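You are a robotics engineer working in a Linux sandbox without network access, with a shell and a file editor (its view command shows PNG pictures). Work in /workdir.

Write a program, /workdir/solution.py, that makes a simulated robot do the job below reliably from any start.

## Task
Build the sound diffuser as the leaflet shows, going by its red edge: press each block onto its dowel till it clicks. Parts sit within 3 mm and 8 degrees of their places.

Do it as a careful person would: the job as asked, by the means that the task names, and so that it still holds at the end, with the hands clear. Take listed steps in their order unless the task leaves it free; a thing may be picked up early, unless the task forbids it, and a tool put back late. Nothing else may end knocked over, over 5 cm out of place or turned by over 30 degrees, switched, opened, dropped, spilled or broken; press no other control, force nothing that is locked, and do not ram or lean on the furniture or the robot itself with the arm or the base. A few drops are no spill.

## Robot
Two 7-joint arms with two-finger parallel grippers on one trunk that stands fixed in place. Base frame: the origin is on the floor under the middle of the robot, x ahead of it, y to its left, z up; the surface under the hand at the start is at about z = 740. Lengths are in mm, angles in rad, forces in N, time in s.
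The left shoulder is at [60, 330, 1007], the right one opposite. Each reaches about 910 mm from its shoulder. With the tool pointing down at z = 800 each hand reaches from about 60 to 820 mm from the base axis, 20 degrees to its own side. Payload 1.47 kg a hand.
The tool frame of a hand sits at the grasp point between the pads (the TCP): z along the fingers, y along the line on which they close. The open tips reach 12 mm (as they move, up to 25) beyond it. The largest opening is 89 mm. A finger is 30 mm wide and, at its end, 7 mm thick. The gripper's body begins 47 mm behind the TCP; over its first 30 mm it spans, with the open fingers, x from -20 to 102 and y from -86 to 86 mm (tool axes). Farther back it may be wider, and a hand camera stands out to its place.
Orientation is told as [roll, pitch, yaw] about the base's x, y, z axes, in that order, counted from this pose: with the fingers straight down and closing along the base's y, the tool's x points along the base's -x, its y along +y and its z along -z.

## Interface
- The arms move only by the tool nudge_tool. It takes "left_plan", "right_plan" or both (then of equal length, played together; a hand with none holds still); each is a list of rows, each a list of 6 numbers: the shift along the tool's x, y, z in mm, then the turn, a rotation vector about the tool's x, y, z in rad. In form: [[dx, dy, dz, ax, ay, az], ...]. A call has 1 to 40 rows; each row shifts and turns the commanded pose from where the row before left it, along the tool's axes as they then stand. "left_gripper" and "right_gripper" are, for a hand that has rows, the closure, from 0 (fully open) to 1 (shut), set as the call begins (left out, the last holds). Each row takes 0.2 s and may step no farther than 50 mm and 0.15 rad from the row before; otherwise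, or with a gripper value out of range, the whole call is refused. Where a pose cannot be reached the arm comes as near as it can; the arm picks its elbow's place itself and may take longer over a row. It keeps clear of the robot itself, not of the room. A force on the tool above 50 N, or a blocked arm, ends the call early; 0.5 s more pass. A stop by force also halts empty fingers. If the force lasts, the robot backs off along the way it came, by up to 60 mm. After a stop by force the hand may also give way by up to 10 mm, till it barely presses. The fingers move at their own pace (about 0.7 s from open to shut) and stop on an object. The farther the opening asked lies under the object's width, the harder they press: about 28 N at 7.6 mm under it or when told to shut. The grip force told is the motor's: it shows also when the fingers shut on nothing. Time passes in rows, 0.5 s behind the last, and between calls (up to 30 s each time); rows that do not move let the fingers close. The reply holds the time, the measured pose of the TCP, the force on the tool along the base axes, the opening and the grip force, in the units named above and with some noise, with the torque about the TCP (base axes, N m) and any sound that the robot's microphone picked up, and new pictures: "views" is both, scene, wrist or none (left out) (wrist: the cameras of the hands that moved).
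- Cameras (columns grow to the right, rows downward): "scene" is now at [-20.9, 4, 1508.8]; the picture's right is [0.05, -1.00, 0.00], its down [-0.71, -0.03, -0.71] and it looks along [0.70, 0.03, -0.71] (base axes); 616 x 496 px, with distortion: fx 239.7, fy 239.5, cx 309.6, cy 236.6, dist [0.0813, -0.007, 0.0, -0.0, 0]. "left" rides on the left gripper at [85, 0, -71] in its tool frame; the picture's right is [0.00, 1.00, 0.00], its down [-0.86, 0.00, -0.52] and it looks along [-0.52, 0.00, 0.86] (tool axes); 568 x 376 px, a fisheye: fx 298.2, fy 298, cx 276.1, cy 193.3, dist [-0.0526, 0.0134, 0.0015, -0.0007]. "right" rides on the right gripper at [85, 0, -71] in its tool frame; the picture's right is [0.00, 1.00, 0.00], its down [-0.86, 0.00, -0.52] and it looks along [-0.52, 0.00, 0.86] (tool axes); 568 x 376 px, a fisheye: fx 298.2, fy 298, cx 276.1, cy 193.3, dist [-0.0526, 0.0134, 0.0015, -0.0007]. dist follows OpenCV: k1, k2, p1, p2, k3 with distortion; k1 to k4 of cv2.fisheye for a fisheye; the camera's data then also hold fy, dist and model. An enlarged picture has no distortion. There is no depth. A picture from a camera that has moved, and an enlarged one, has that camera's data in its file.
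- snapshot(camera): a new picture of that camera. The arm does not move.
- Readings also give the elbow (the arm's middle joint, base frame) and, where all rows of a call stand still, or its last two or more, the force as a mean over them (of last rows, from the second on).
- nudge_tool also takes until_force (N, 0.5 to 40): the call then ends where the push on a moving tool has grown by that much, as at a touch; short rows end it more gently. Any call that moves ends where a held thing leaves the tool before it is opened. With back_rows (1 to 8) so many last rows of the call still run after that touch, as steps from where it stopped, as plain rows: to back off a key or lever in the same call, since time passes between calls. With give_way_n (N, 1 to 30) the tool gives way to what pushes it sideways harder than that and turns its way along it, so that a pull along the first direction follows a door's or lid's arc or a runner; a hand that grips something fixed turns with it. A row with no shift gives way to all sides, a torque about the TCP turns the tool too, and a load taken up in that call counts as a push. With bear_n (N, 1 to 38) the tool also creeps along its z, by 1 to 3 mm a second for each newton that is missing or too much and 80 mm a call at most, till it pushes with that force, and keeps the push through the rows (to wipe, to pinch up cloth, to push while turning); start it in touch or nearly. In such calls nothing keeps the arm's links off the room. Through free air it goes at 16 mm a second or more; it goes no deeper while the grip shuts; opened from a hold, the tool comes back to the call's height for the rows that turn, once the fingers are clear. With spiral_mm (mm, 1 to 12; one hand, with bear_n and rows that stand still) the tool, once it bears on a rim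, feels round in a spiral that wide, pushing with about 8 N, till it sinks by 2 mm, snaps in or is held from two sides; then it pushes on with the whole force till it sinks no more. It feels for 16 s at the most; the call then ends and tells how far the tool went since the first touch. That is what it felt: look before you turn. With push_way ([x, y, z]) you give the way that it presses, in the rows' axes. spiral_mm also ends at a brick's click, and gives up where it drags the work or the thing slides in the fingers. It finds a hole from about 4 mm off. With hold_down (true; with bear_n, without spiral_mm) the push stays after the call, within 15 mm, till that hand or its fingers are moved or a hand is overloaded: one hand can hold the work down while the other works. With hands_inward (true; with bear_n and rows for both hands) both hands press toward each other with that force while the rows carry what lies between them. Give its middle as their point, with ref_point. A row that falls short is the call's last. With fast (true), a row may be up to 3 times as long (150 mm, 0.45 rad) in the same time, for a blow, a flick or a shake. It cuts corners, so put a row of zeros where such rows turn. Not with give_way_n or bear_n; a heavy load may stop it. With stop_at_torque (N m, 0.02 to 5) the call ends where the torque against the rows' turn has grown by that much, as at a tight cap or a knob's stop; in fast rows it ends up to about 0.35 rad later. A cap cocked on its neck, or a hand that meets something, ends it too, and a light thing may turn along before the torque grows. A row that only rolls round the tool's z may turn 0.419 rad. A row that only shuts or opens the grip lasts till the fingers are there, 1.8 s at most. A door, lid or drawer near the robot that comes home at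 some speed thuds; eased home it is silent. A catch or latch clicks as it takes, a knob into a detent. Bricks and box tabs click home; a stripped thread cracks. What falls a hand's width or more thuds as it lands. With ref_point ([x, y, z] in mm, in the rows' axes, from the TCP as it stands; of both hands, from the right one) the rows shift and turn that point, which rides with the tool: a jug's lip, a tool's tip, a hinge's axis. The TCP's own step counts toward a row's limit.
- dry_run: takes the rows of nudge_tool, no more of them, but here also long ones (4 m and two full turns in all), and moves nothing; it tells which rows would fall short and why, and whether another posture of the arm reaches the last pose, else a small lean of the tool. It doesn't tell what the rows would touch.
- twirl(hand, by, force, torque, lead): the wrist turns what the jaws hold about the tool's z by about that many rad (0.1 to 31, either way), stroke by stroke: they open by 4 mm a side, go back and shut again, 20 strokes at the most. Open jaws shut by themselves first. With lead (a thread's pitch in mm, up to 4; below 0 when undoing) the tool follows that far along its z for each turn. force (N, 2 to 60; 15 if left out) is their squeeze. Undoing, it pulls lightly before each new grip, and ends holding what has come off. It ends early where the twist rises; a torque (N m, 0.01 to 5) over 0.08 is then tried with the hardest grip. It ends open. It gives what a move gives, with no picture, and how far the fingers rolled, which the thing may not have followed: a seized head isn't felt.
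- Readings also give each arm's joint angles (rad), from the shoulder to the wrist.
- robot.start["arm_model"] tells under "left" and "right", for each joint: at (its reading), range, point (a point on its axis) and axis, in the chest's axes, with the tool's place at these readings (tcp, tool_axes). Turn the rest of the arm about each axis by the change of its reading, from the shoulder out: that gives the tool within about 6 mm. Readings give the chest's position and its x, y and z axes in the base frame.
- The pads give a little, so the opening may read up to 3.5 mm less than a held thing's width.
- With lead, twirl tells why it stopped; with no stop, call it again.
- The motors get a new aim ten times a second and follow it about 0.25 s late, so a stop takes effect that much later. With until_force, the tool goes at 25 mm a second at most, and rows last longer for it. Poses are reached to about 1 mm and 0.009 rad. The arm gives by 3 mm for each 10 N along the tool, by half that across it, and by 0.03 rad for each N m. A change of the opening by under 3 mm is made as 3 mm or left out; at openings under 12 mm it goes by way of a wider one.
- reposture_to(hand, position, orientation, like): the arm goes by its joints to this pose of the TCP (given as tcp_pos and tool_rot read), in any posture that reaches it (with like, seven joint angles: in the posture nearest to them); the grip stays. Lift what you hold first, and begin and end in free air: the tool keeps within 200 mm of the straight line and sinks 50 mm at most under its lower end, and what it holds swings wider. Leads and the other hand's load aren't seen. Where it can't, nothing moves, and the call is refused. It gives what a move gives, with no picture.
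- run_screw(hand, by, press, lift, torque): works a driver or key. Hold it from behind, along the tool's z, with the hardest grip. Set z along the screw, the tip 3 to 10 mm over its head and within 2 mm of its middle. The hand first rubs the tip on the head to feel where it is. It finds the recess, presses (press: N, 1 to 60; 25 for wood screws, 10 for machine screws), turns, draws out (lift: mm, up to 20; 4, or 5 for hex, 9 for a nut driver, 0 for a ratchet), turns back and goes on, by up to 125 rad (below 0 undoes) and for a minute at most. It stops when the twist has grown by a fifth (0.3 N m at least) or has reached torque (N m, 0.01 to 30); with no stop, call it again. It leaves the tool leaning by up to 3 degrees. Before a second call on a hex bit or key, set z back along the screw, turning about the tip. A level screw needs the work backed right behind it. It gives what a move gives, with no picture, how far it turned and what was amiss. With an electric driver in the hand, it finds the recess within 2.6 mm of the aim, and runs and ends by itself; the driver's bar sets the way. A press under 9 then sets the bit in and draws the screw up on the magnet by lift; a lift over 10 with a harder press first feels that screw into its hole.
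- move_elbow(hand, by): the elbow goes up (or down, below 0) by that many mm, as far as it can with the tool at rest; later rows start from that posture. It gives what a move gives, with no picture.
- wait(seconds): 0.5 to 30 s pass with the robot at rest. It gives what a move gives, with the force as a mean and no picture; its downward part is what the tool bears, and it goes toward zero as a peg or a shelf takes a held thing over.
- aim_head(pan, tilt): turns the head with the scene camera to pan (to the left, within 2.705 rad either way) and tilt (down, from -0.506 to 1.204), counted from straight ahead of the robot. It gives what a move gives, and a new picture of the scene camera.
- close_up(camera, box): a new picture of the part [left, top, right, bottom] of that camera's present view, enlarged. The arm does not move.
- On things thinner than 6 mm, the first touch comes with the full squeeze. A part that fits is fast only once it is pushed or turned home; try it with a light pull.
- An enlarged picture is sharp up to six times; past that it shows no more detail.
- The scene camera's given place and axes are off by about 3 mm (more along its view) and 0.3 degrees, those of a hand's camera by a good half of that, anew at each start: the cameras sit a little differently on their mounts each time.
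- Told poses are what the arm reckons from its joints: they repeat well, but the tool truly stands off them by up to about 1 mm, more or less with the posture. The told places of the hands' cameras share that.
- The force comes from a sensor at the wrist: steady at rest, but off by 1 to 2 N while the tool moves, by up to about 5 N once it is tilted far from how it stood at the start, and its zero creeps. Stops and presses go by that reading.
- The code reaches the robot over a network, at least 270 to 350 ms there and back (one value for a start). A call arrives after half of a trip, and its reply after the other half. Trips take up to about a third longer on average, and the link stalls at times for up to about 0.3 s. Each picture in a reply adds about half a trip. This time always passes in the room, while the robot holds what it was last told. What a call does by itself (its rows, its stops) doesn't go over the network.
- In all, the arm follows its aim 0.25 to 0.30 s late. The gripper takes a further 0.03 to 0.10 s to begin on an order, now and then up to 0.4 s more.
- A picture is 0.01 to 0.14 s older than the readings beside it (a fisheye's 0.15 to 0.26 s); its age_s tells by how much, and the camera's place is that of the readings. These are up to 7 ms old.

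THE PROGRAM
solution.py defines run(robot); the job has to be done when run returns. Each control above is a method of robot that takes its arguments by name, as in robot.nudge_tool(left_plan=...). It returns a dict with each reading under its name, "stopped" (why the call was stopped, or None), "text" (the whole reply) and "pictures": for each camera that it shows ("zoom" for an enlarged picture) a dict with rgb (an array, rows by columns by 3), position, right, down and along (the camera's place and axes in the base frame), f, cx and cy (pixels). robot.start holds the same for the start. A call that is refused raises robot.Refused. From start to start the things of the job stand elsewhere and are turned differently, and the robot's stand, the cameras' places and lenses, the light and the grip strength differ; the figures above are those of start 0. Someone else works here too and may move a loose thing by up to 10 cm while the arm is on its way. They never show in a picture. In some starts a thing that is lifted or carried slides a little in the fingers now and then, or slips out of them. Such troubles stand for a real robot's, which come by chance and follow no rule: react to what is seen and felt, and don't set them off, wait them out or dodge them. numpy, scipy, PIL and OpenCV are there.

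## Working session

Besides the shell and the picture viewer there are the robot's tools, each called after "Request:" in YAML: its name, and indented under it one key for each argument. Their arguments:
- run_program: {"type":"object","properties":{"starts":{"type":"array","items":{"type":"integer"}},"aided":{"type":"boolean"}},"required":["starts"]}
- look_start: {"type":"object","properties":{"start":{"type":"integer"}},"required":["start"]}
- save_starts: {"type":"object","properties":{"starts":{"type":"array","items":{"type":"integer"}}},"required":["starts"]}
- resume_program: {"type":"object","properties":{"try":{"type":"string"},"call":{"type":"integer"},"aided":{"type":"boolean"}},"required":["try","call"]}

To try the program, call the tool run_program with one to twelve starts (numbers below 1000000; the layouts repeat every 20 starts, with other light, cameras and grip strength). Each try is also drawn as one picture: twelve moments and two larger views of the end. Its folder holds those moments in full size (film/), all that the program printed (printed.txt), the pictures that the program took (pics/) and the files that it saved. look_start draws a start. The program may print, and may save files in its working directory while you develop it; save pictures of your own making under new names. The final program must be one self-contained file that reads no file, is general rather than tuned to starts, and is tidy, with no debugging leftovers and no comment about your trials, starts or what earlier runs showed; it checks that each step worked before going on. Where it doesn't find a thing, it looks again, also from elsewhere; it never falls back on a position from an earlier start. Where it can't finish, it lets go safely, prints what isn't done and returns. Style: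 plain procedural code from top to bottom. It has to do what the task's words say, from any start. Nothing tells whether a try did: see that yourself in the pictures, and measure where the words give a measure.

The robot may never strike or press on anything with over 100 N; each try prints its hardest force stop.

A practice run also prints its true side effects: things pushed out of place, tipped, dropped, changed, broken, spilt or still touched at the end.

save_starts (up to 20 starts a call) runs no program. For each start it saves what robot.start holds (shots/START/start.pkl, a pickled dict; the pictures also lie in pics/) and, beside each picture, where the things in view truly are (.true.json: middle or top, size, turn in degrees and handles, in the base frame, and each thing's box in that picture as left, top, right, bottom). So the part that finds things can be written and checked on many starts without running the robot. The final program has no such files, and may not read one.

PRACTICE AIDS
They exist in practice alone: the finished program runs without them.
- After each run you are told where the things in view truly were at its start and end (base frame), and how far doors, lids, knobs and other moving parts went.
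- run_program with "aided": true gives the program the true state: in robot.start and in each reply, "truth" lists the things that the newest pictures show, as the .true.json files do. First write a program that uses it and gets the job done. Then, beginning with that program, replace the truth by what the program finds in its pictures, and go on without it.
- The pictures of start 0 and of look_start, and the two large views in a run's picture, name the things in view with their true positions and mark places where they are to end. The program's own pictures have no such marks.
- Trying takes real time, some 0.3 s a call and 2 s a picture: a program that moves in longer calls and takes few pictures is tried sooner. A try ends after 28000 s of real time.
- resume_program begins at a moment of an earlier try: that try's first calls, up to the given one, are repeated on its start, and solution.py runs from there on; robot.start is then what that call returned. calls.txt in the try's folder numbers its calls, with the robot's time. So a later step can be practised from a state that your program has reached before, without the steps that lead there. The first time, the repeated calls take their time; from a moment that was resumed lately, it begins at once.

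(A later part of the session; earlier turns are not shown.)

View /workdir/dev/m.png

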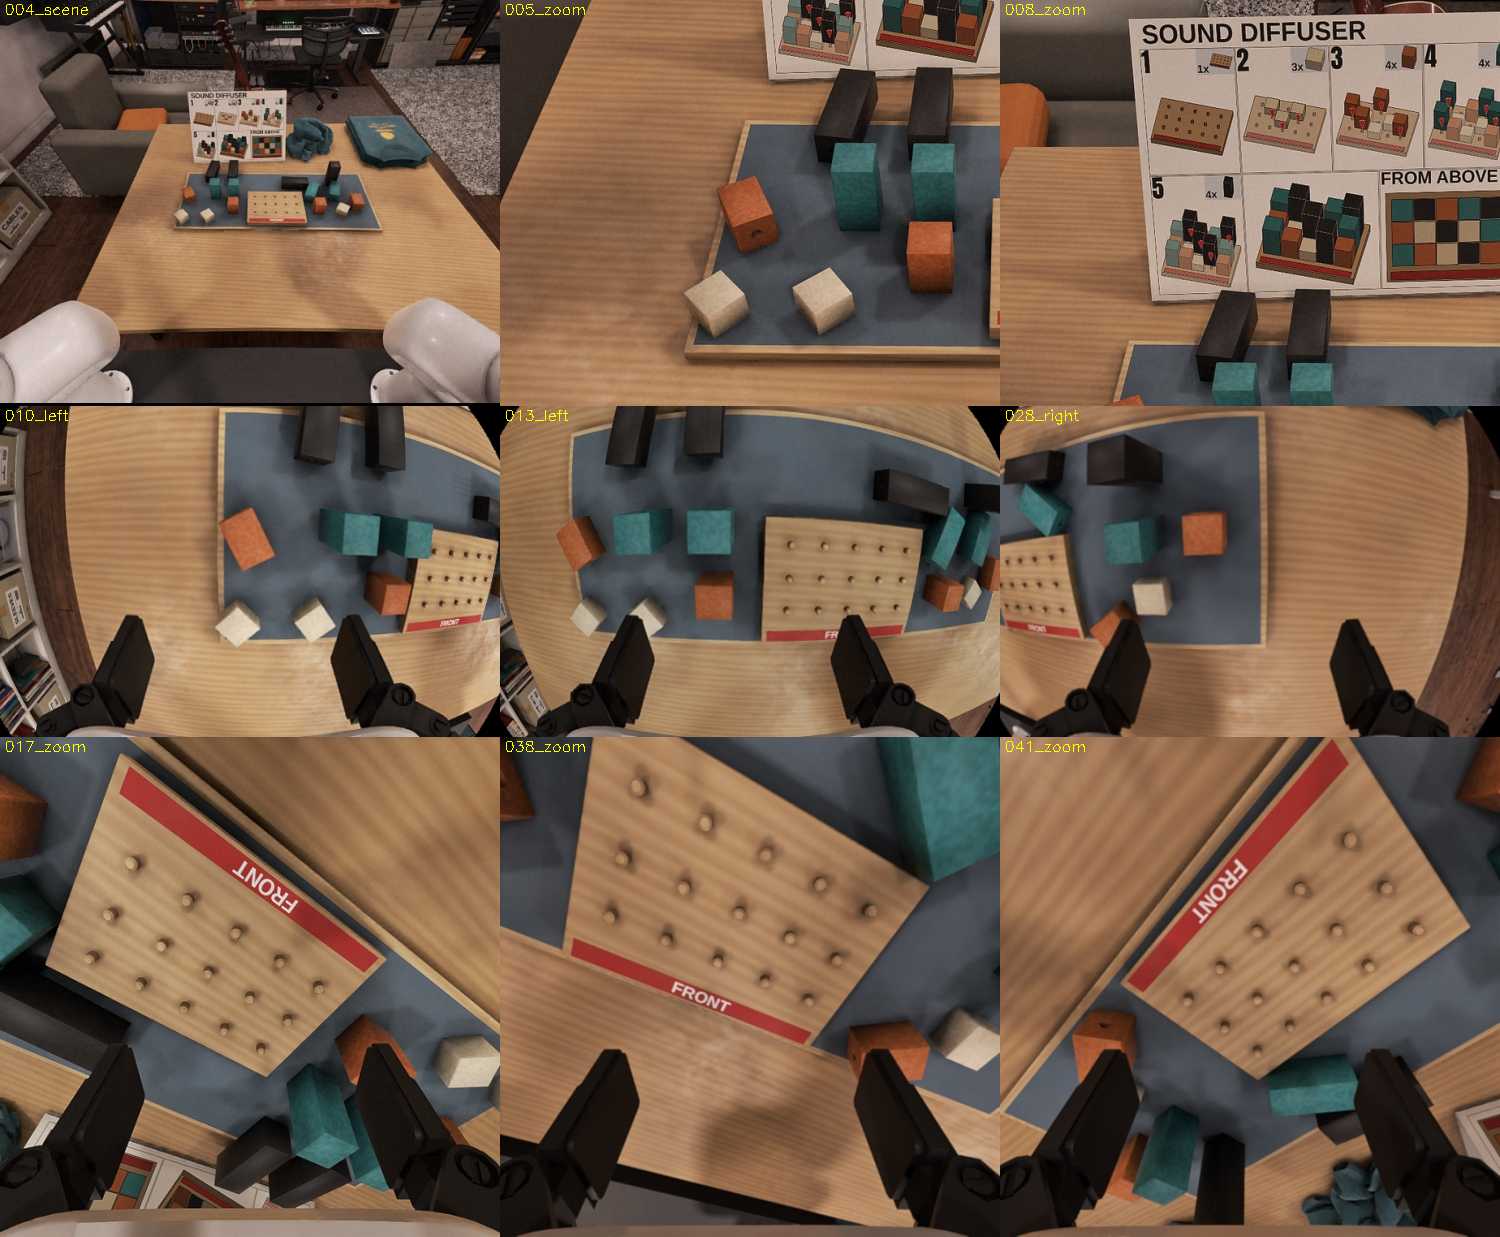

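```bash
cd /workdir; ls; cat dev/base.py; cat dev/io_.py; cat dev/tile.py
```

```text
dev
pics
runs
shots
solution.py
start0
import time, pickle, builtins
LOG = open("log.txt", "w") if __name__ != "base" else None
def print(*a): builtins.print(*a, file=LOG, flush=True)
import numpy as np, cv2
from scipy.spatial.transform import Rotation as Rot
R0 = np.diag([-1.0, 1.0, -1.0])
def rotv(v): return Rot.from_rotvec(v).as_matrix()
def rz(a): return rotv([0, 0, a])
def ry(a): return rotv([0, a, 0])
def rx(a): return rotv([a, 0, 0])
def pose(r, h): return np.array(r[h + "_tcp_pos"], float), Rot.from_euler("xyz", r[h + "_tool_rot"]).as_matrix() @ R0
def rows_to(p, R, targets, step=45.0, turn=0.14):
    rows = []
    for q, Q in targets:
        q = np.array(q, float)
        w = Rot.from_matrix(R.T @ Q).as_rotvec()
        n = max(1, int(np.ceil(max(np.linalg.norm(q - p) / step, np.linalg.norm(w) / turn))))
        d = (q - p) / n
        for i in range(n):
            rows.append([float(x) for x in np.r_[R.T @ d, w / n]])
            R = R @ rotv(w / n)
        p, R = q, Q
    return rows
LAST = {}
def call(robot, name, **k):
    t = time.time()
    r = getattr(robot, name)(**k)
    if "time" in r and "left_tcp_pos" in r: LAST.update(r)
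    print(name, {a: (len(b) if a.endswith("plan") else b) for a, b in k.items()}, "real %.1f" % (time.time() - t), "sim", r.get("time"), r.get("stopped"))
    return r
def go(robot, h, targets, grip=None, step=45.0, still=0, **k):
    p, R = pose(LAST, h)
    rows = rows_to(p, R, targets, step) + [[0.0] * 6] * still
    if grip is not None: k[h + "_gripper"] = grip
    while rows:
        r = call(robot, "nudge_tool", **{h + "_plan": rows[:40]}, **k)
        rows = rows[40:]
        if r["stopped"]: break
    p, R = pose(LAST, h)
    if targets: print("   err", np.round(p - targets[-1][0], 2), np.round(Rot.from_matrix(R @ targets[-1][1].T).as_rotvec(), 4), "q", r[h + "_joint angles"], "F", r[h + "_ft_force"], "w", r[h + "_gripper_width"], r[h + "_grip_force"])
    return r
def proj(pic, P):
    d = np.asarray(P, float) - pic["position"]
    x, y, z = d @ pic["right"], d @ pic["down"], d @ pic["along"]
    k = pic.get("dist")
    if k is None: s = 1 / z
    elif pic["model"] == "fisheye":
        r = np.hypot(x, y) + 1e-9; t = np.arctan2(r, z)
        s = t * (1 + k[0] * t**2 + k[1] * t**4 + k[2] * t**6 + k[3] * t**8) / r
    else:
        r2 = (x * x + y * y) / z**2; s = (1 + k[0] * r2 + k[1] * r2**2 + k[4] * r2**3) / z
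    return np.stack([pic["cx"] + pic["f"] * x * s, pic["cy"] + pic.get("fy", pic["f"]) * y * s], -1)
def zoom(robot, cam, pic, P, half):
    u, v = proj(pic, P)
    return call(robot, "close_up", camera=cam, box=[int(u - half), int(v - half), int(u + half), int(v + half)])
ARM = {}
def setup(start):
    for h in ("left", "right"):
        m = start["arm_model"][h]
        C, c = np.array(start["chest axes"], float).T, np.array(start["chest position"], float)
        ax = np.array(m["axis"]) @ C.T
        ARM[h] = dict(at=np.array(m["at"]), rng=np.array(m["range"]), pt=np.array(m["point"]) @ C.T + c, ax=ax / np.linalg.norm(ax, axis=1)[:, None],
                      tcp=C @ m["tcp"] + c, R=Rot.from_matrix(C @ np.array(m["tool_axes"]).T).as_matrix())
def fk(h, q):
    a = ARM[h]; R, t = np.eye(3), np.zeros(3); pts, axs = [], []
    Ms = Rot.from_rotvec(a["ax"] * (q - a["at"])[:, None]).as_matrix()
    for M, p, w in zip(Ms, a["pt"], a["ax"]):
        pts.append(R @ p + t); axs.append(R @ w)
        t = t + R @ (p - M @ p); R = R @ M
    return R @ a["tcp"] + t, R @ a["R"], np.array(pts), np.array(axs)
def ik(h, p, R):
    a = ARM[h]; s = a["pt"][0]; c = p - 247 * R[:, 2] - s
    q = np.array([np.arctan2(c[1], c[0]) * a["ax"][0, 2], 0.3, 0, 1.5, 0, 1.2, 0])
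    R1 = fk(h, q)[1]; q[6] = np.arctan2(R[:, 0] @ R1[:, 1] - R[:, 1] @ R1[:, 0], R[:, 0] @ R1[:, 0] + R[:, 1] @ R1[:, 1]) * np.sign(fk(h, q)[3][6] @ R1[:, 2])
    for i in range(60):
        p1, R1, pts, axs = fk(h, q)
        e = np.r_[(p - p1) / 300, Rot.from_matrix(R @ R1.T).as_rotvec()]
        if np.abs(e).max() < 1e-3: break
        J = np.c_[np.cross(axs, p1 - pts) / 300, axs].T; J[:, 2] = 0
        d = J.T @ np.linalg.solve(J @ J.T + 1e-3 * np.eye(6), e)
        q = q + d * min(1, 0.4 / np.abs(d).max())
    else: return None
    q[[0, 4, 6]] = (q[[0, 4, 6]] + np.pi) % (2 * np.pi) - np.pi
    return q
def rpy(R): return [float(x) for x in Rot.from_matrix(R @ R0.T).as_euler("xyz")]
def jump(robot, h, p, R):
    p = np.array(p, float); q = ik(h, p, R); t = time.time(); t0 = LAST["time"]; q0 = np.array(LAST[h + "_joint angles"])
    try: r = robot.reposture_to(hand=h, position=[float(x) for x in p], orientation=rpy(R), like=[float(x) for x in q])
    except robot.Refused as e: print("REFUSED", e); return
    LAST.update(r); p1, R1 = pose(r, h)
    print("jump real %.1f sim %.1f dq %.2f" % (time.time() - t, r["time"] - t0, np.abs(q - q0).max()), "like", np.round(q, 2), "got", np.round(r[h + "_joint angles"], 2), np.round(p1 - p, 1), r["stopped"])
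    return r
def brief(r, h="right"):
    extra = [l for l in r["text"].split("\n") if not l.startswith(("left_", "right_", "time", "chest", "head", "right joints", "left joints"))]
    print("      ", r[h + "_tcp_pos"], r[h + "_tool_rot"], r[h + "_ft_force"], r[h + "_moment"], r[h + "_gripper_width"], extra, [k for k in r if not k.startswith(("left", "right", "chest", "head"))] if extra else "")
def tip(w): return 12 + np.sqrt(55**2 - (w / 2 - 9)**2) - 42.04
import json,cv2,numpy as np
def load(f):
    f=f[:-4] if f.endswith('.png') else f
    p=json.load(open(f+'.json'))
    for k in ('position','right','down','along','dist'):
        if k in p: p[k]=np.array(p[k],float)
    p['rgb']=cv2.imread(f+'.png')[:,:,::-1].copy()
    return p
import sys,cv2,numpy as np,os
cols=int(sys.argv[1]); w=int(sys.argv[2]); fs=sys.argv[3:]
ims=[]
for f in fs:
    i=cv2.imread(f); s=w/i.shape[1]
    i=cv2.resize(i,None,fx=s,fy=s,interpolation=cv2.INTER_AREA if s<1 else cv2.INTER_CUBIC)[:,:w]
    if i.shape[1]<w: i=np.pad(i,((0,0),(0,w-i.shape[1]),(0,0)))
    cv2.putText(i,os.path.basename(f)[:-4],(4,14),0,0.5,(0,255,255),1); ims.append(i)
rows=[]
for k in range(0,len(ims),cols):
    r=ims[k:k+cols]; h=max(i.shape[0] for i in r)
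    r=[np.pad(i,((0,h-i.shape[0]),(0,0),(0,0))) for i in r]
    r+= [np.zeros((h,w,3),np.uint8)]*(cols-len(r))
    rows.append(np.hstack(r))
cv2.imwrite('/workdir/dev/m.png',np.vstack(rows))
```

```bash
cd /workdir; cat solution.py | tail -80; ls shots/0 shots/0/pics; cat shots/0/pics/*scene*.true.json | head -c 3000
```

```text
    if k is None: s = 1 / z
    elif pic["model"] == "fisheye":
        r = np.hypot(x, y) + 1e-9; t = np.arctan2(r, z)
        s = t * (1 + k[0] * t**2 + k[1] * t**4 + k[2] * t**6 + k[3] * t**8) / r
    else:
        r2 = (x * x + y * y) / z**2; s = (1 + k[0] * r2 + k[1] * r2**2 + k[4] * r2**3) / z
    return np.stack([pic["cx"] + pic["f"] * x * s, pic["cy"] + pic.get("fy", pic["f"]) * y * s], -1)
def zoom(robot, cam, pic, P, half):
    u, v = proj(pic, P)
    return call(robot, "close_up", camera=cam, box=[int(u - half), int(v - half), int(u + half), int(v + half)])
ARM = {}
def setup(start):
    for h in ("left", "right"):
        m = start["arm_model"][h]
        C, c = np.array(start["chest axes"], float).T, np.array(start["chest position"], float)
        ax = np.array(m["axis"]) @ C.T
        ARM[h] = dict(at=np.array(m["at"]), rng=np.array(m["range"]), pt=np.array(m["point"]) @ C.T + c, ax=ax / np.linalg.norm(ax, axis=1)[:, None],
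                      tcp=C @ m["tcp"] + c, R=Rot.from_matrix(C @ np.array(m["tool_axes"]).T).as_matrix())
def fk(h, q):
    a = ARM[h]; R, t = np.eye(3), np.zeros(3); pts, axs = [], []
    Ms = Rot.from_rotvec(a["ax"] * (q - a["at"])[:, None]).as_matrix()
    for M, p, w in zip(Ms, a["pt"], a["ax"]):
        pts.append(R @ p + t); axs.append(R @ w)
        t = t + R @ (p - M @ p); R = R @ M
    return R @ a["tcp"] + t, R @ a["R"], np.array(pts), np.array(axs)
def ik(h, p, R):
    a = ARM[h]; s = a["pt"][0]; c = p - 247 * R[:, 2] - s
    q = np.array([np.arctan2(c[1], c[0]) * a["ax"][0, 2], 0.3, 0, 1.5, 0, 1.2, 0])
    R1 = fk(h, q)[1]; q[6] = np.arctan2(R[:, 0] @ R1[:, 1] - R[:, 1] @ R1[:, 0], R[:, 0] @ R1[:, 0] + R[:, 1] @ R1[:, 1]) * np.sign(fk(h, q)[3][6] @ R1[:, 2])
    for i in range(60):
        p1, R1, pts, axs = fk(h, q)
        e = np.r_[(p - p1) / 300, Rot.from_matrix(R @ R1.T).as_rotvec()]
        if np.abs(e).max() < 1e-3: break
        J = np.c_[np.cross(axs, p1 - pts) / 300, axs].T; J[:, 2] = 0
        d = J.T @ np.linalg.solve(J @ J.T + 1e-3 * np.eye(6), e)
        q = q + d * min(1, 0.4 / np.abs(d).max())
    else: return None
    q[[0, 4, 6]] = (q[[0, 4, 6]] + np.pi) % (2 * np.pi) - np.pi
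    return q
def rpy(R): return [float(x) for x in Rot.from_matrix(R @ R0.T).as_euler("xyz")]
def jump(robot, h, p, R):
    p = np.array(p, float); q = ik(h, p, R); t = time.time(); t0 = LAST["time"]; q0 = np.array(LAST[h + "_joint angles"])
    try: r = robot.reposture_to(hand=h, position=[float(x) for x in p], orientation=rpy(R), like=[float(x) for x in q])
    except robot.Refused as e: print("REFUSED", e); return
    LAST.update(r); p1, R1 = pose(r, h)
    print("jump real %.1f sim %.1f dq %.2f" % (time.time() - t, r["time"] - t0, np.abs(q - q0).max()), "like", np.round(q, 2), "got", np.round(r[h + "_joint angles"], 2), np.round(p1 - p, 1), r["stopped"])
    return r
def brief(r, h="right"):
    extra = [l for l in r["text"].split("\n") if not l.startswith(("left_", "right_", "time", "chest", "head", "right joints", "left joints"))]
    print("      ", r[h + "_tcp_pos"], r[h + "_tool_rot"], r[h + "_ft_force"], r[h + "_moment"], r[h + "_gripper_width"], extra, [k for k in r if not k.startswith(("left", "right", "chest", "head"))] if extra else "")
def tip(w): return 12 + np.sqrt(55**2 - (w / 2 - 9)**2) - 42.04
def run(robot):
    LAST.update(robot.start); setup(robot.start)
    T = robot.start["truth"]
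    pan = np.array([t for t in T if "panel" in t["name"]][0]["centre"])
    def park(h, s): jump(robot, h, [330, 600 * s, 1050], rz(np.pi + 0.8 * s) @ R0)
    park("left", 1); park("right", -1)
    S = call(robot, "aim_head", pan=0, tilt=0.8)["pictures"]["scene"]
    for P, half in (([700, 250, 760], 60), ([700, -250, 760], 60), ([650, 0, 760], 60), ([980, 150, 830], 62)):
        u, v = proj(S, P)
        call(robot, "close_up", camera="scene", box=[int(u - half * 1.24), int(v - half), int(u + half * 1.24), int(v + half)])
    for h, s in (("left", 1), ("right", -1)):
        for y in (340, 130):
            jump(robot, h, [650, y * s + pan[1], 960], rz(np.pi) @ ry(0.25) @ R0)
            call(robot, "snapshot", camera=h)
        P = pan * [1, 1, 0] + [-20, 20 * s, 900]
        az = np.arctan2(P[1] - 330 * s, P[0] - 60)
        for a in (-1.9, 0, 1.9):
            jump(robot, h, P, rz(np.pi + az + a) @ R0)
            call(robot, "snapshot", camera=h)
            call(robot, "close_up", camera=h, box=[96, 8, 456, 368])
        if h == "right" and int(round(robot.start["left_tcp_pos"][0])) == 378:
            q = np.array(LAST["right_joint angles"])
            for j in (6, 5, 4, 0):
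                for d in [0.02, 0] + [0.002] * 3 + [-0.002] * 7 + [0] * 2 + [0.001] * 10:
                    p0, Ra = fk(h, q)[:2]; q[j] += d; p1, Rb = fk(h, q)[:2]
                    r = robot.nudge_tool(right_plan=rows_to(p0, Ra, [(p1, Rb)])); LAST.update(r)
                    print("J", j, d, np.round((np.array(r["right_joint angles"]) - q) * 1000).astype(int))
        park(h, s)
    pickle.dump(robot.start["truth"], open("truth.pkl", "wb"))
shots/0:
pics
start.pkl

shots/0/pics:
000_left.json
000_left.png
000_left.true.json
000_right.json
000_right.png
000_right.true.json
000_scene.json
000_scene.png
000_scene.true.json
{"time_s": 0.0, "things": [{"name": "diffuser backing panel", "centre": [616.0, -50.0, 765.0], "size": [214.0, 155.0, 27.0], "yaw": -90.0, "tilt": 0, "foot_top_z": [752.0, 779.0], "box": [303, 240, 359, 274]}, {"name": "tall diffuser block", "centre": [815.0, 156.0, 771.0], "size": [38.0, 38.0, 105.0], "yaw": -71.0, "tilt": 90, "foot_top_z": [752.0, 790.0], "box": [282, 213, 297, 226]}, {"name": "tall diffuser block", "centre": [796.0, -227.0, 771.0], "size": [38.0, 38.0, 105.0], "yaw": 73.0, "tilt": 90, "foot_top_z": [752.0, 790.0], "box": [357, 218, 383, 232]}, {"name": "tall diffuser block", "centre": [759.0, 182.0, 804.0], "size": [38.0, 38.0, 105.0], "yaw": -90.0, "tilt": 0, "foot_top_z": [752.0, 857.0], "box": [271, 211, 283, 234]}, {"name": "tall diffuser block", "centre": [790.0, -301.0, 771.0], "size": [38.0, 38.0, 105.0], "yaw": -81.0, "tilt": 90, "foot_top_z": [752.0, 790.0], "box": [375, 218, 396, 237]}, {"name": "high diffuser block", "centre": [705.0, 111.0, 771.0], "size": [38.0, 38.0, 80.0], "yaw": 31.0, "tilt": 90, "foot_top_z": [752.0, 790.0], "box": [285, 227, 301, 248]}, {"name": "high diffuser block", "centre": [729.0, -214.0,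 771.0], "size": [38.0, 38.0, 80.0], "yaw": -94.0, "tilt": 90, "foot_top_z": [752.0, 790.0], "box": [358, 230, 379, 244]}, {"name": "high diffuser block", "centre": [731.0, 241.0, 771.0], "size": [38.0, 38.0, 80.0], "yaw": -70.0, "tilt": 90, "foot_top_z": [752.0, 790.0], "box": [254, 225, 274, 240]}, {"name": "high diffuser block", "centre": [674.0, -308.0, 771.0], "size": [38.0, 38.0, 80.0], "yaw": 109.0, "tilt": 90, "foot_top_z": [752.0, 790.0], "box": [381, 239, 405, 255]}, {"name": "low diffuser block", "centre": [651.0, -379.0, 771.0], "size": [38.0, 38.0, 55.0], "yaw": 176.0, "tilt": 90, "foot_top_z": [752.0, 790.0], "box": [405, 243, 420, 260]}, {"name": "low diffuser block", "centre": [739.0, 319.0, 771.0], "size": [38.0, 38.0, 55.0], "yaw": 70.0, "tilt": 90, "foot_top_z": [752.0, 790.0], "box": [239, 222, 254, 238]}, {"name": "low diffuser block", "centre": [575.0, 117.0, 771.0], "size": [38.0, 38.0, 55.0], "yaw": 36.0, "tilt": 90, "foot_top_z": [752.0, 790.0], "box": [280, 251, 296, 270]}, {"name": "low diffuser block", "centre": [610.0, -224.0, 771.0], "size": [38.0, 38.0, 55.0], "yaw": -148.0, "tilt": 90, "foot_top_z": [752.0, 790.0], "box": [365, 248, 384, 267]}, {"name": "short diffuser block", "centre": [592.0, 224.0, 767.0], "size": [38.0, 38.0, 30.0], "yaw": 80.0, "tilt": 0, "foot_top_z": [752.0, 782.0], "box": [256, 251, 268, 264]}, {"name": "short diffuser block", "centre": [575.0, -285.0, 767.0], "size": [38.0, 38.0, 30.0], "yaw": 170.0, "tilt": 0, "foot_top_z": [752.0, 782.0], "box": [386, 259, 398, 273]}, {"name": "short diffuser block", "centre": [626.0, 286.0, 767.0], "size": [38.0, 38.0, 30.0], "yaw": -178.0, "tilt": 0, "foot_top_z": [752.0, 782.0], "box": [242, 244, 255, 256]}]}
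```

```bash
cd /workdir; ls runs/007_start0/pics | head -60; python dev/tile.py 3 600 $(ls runs/007_start0/pics/*.png | sed -n '4,12p')
```

```text
000_left.json
000_left.png
000_right.json
000_right.png
000_scene.json
000_scene.png
004_scene.json
004_scene.png
005_zoom.json
005_zoom.png
006_zoom.json
006_zoom.png
007_zoom.json
007_zoom.png
008_zoom.json
008_zoom.png
010_left.json
010_left.png
013_left.json
013_left.png
015_left.json
015_left.png
016_zoom.json
016_zoom.png
019_left.json
019_left.png
020_zoom.json
020_zoom.png
023_left.json
023_left.png
024_zoom.json
024_zoom.png
028_right.json
028_right.png
030_right.json
030_right.png
033_right.json
033_right.png
034_zoom.json
034_zoom.png
036_right.json
036_right.png
037_zoom.json
037_zoom.png
040_right.json
040_right.png
041_zoom.json
041_zoom.png
```

View /workdir/dev/m.png

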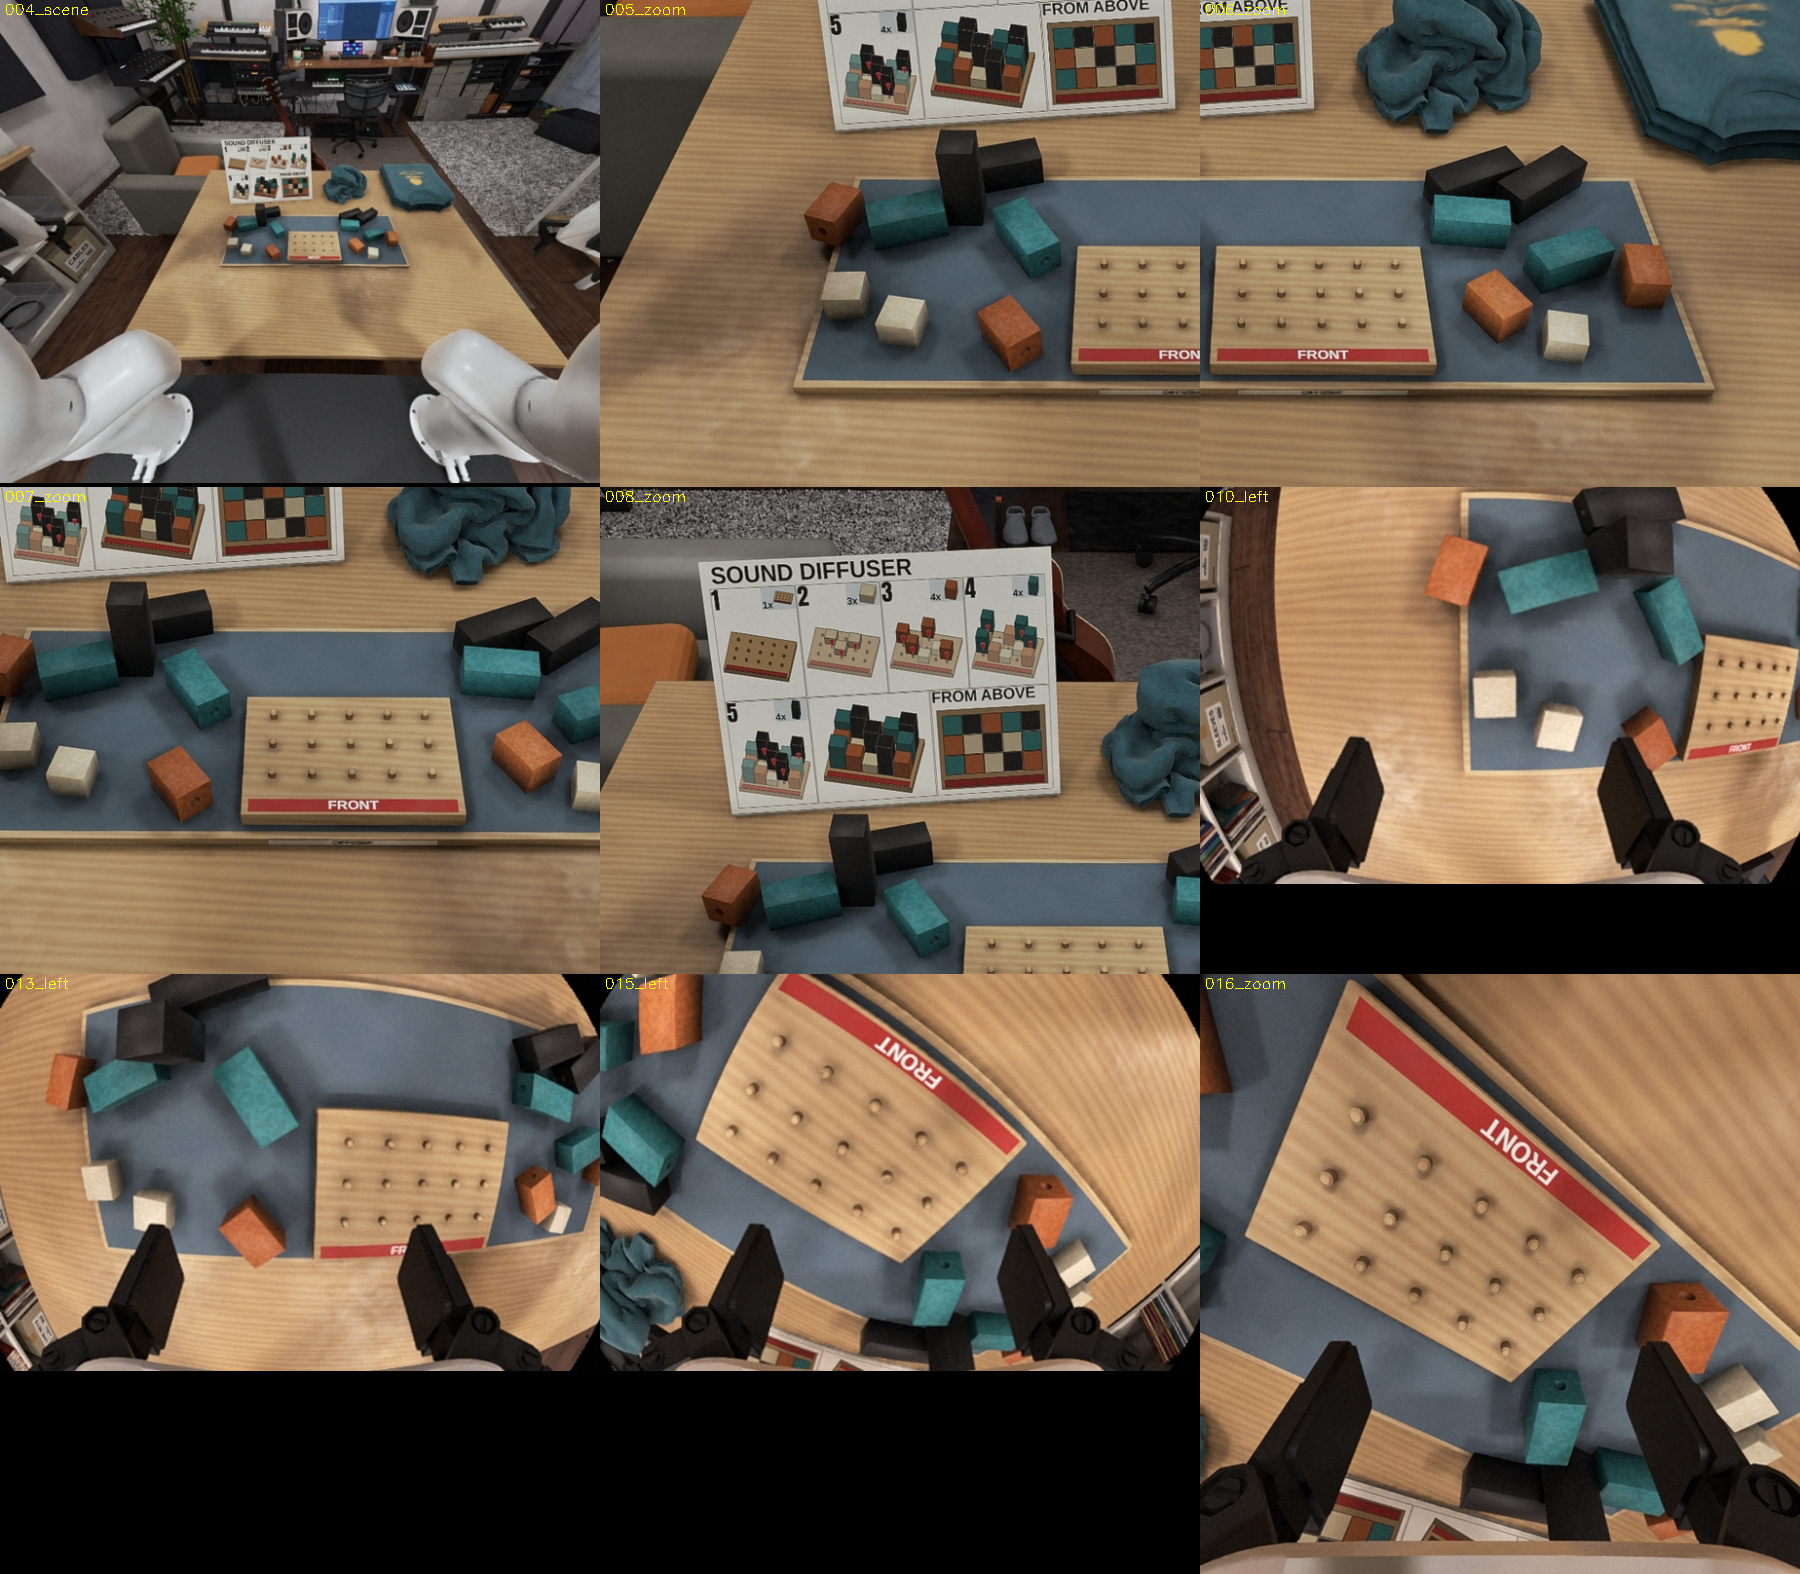

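```bash
cd /workdir; fs=""; for s in 21 22 24 26 29 30 32 33 38; do fs="$fs $(ls runs/007_start$s/pics/*.png | sed -n '5,6p')"; done; python dev/tile.py 4 480 $fs
```

```text
(no output)
```

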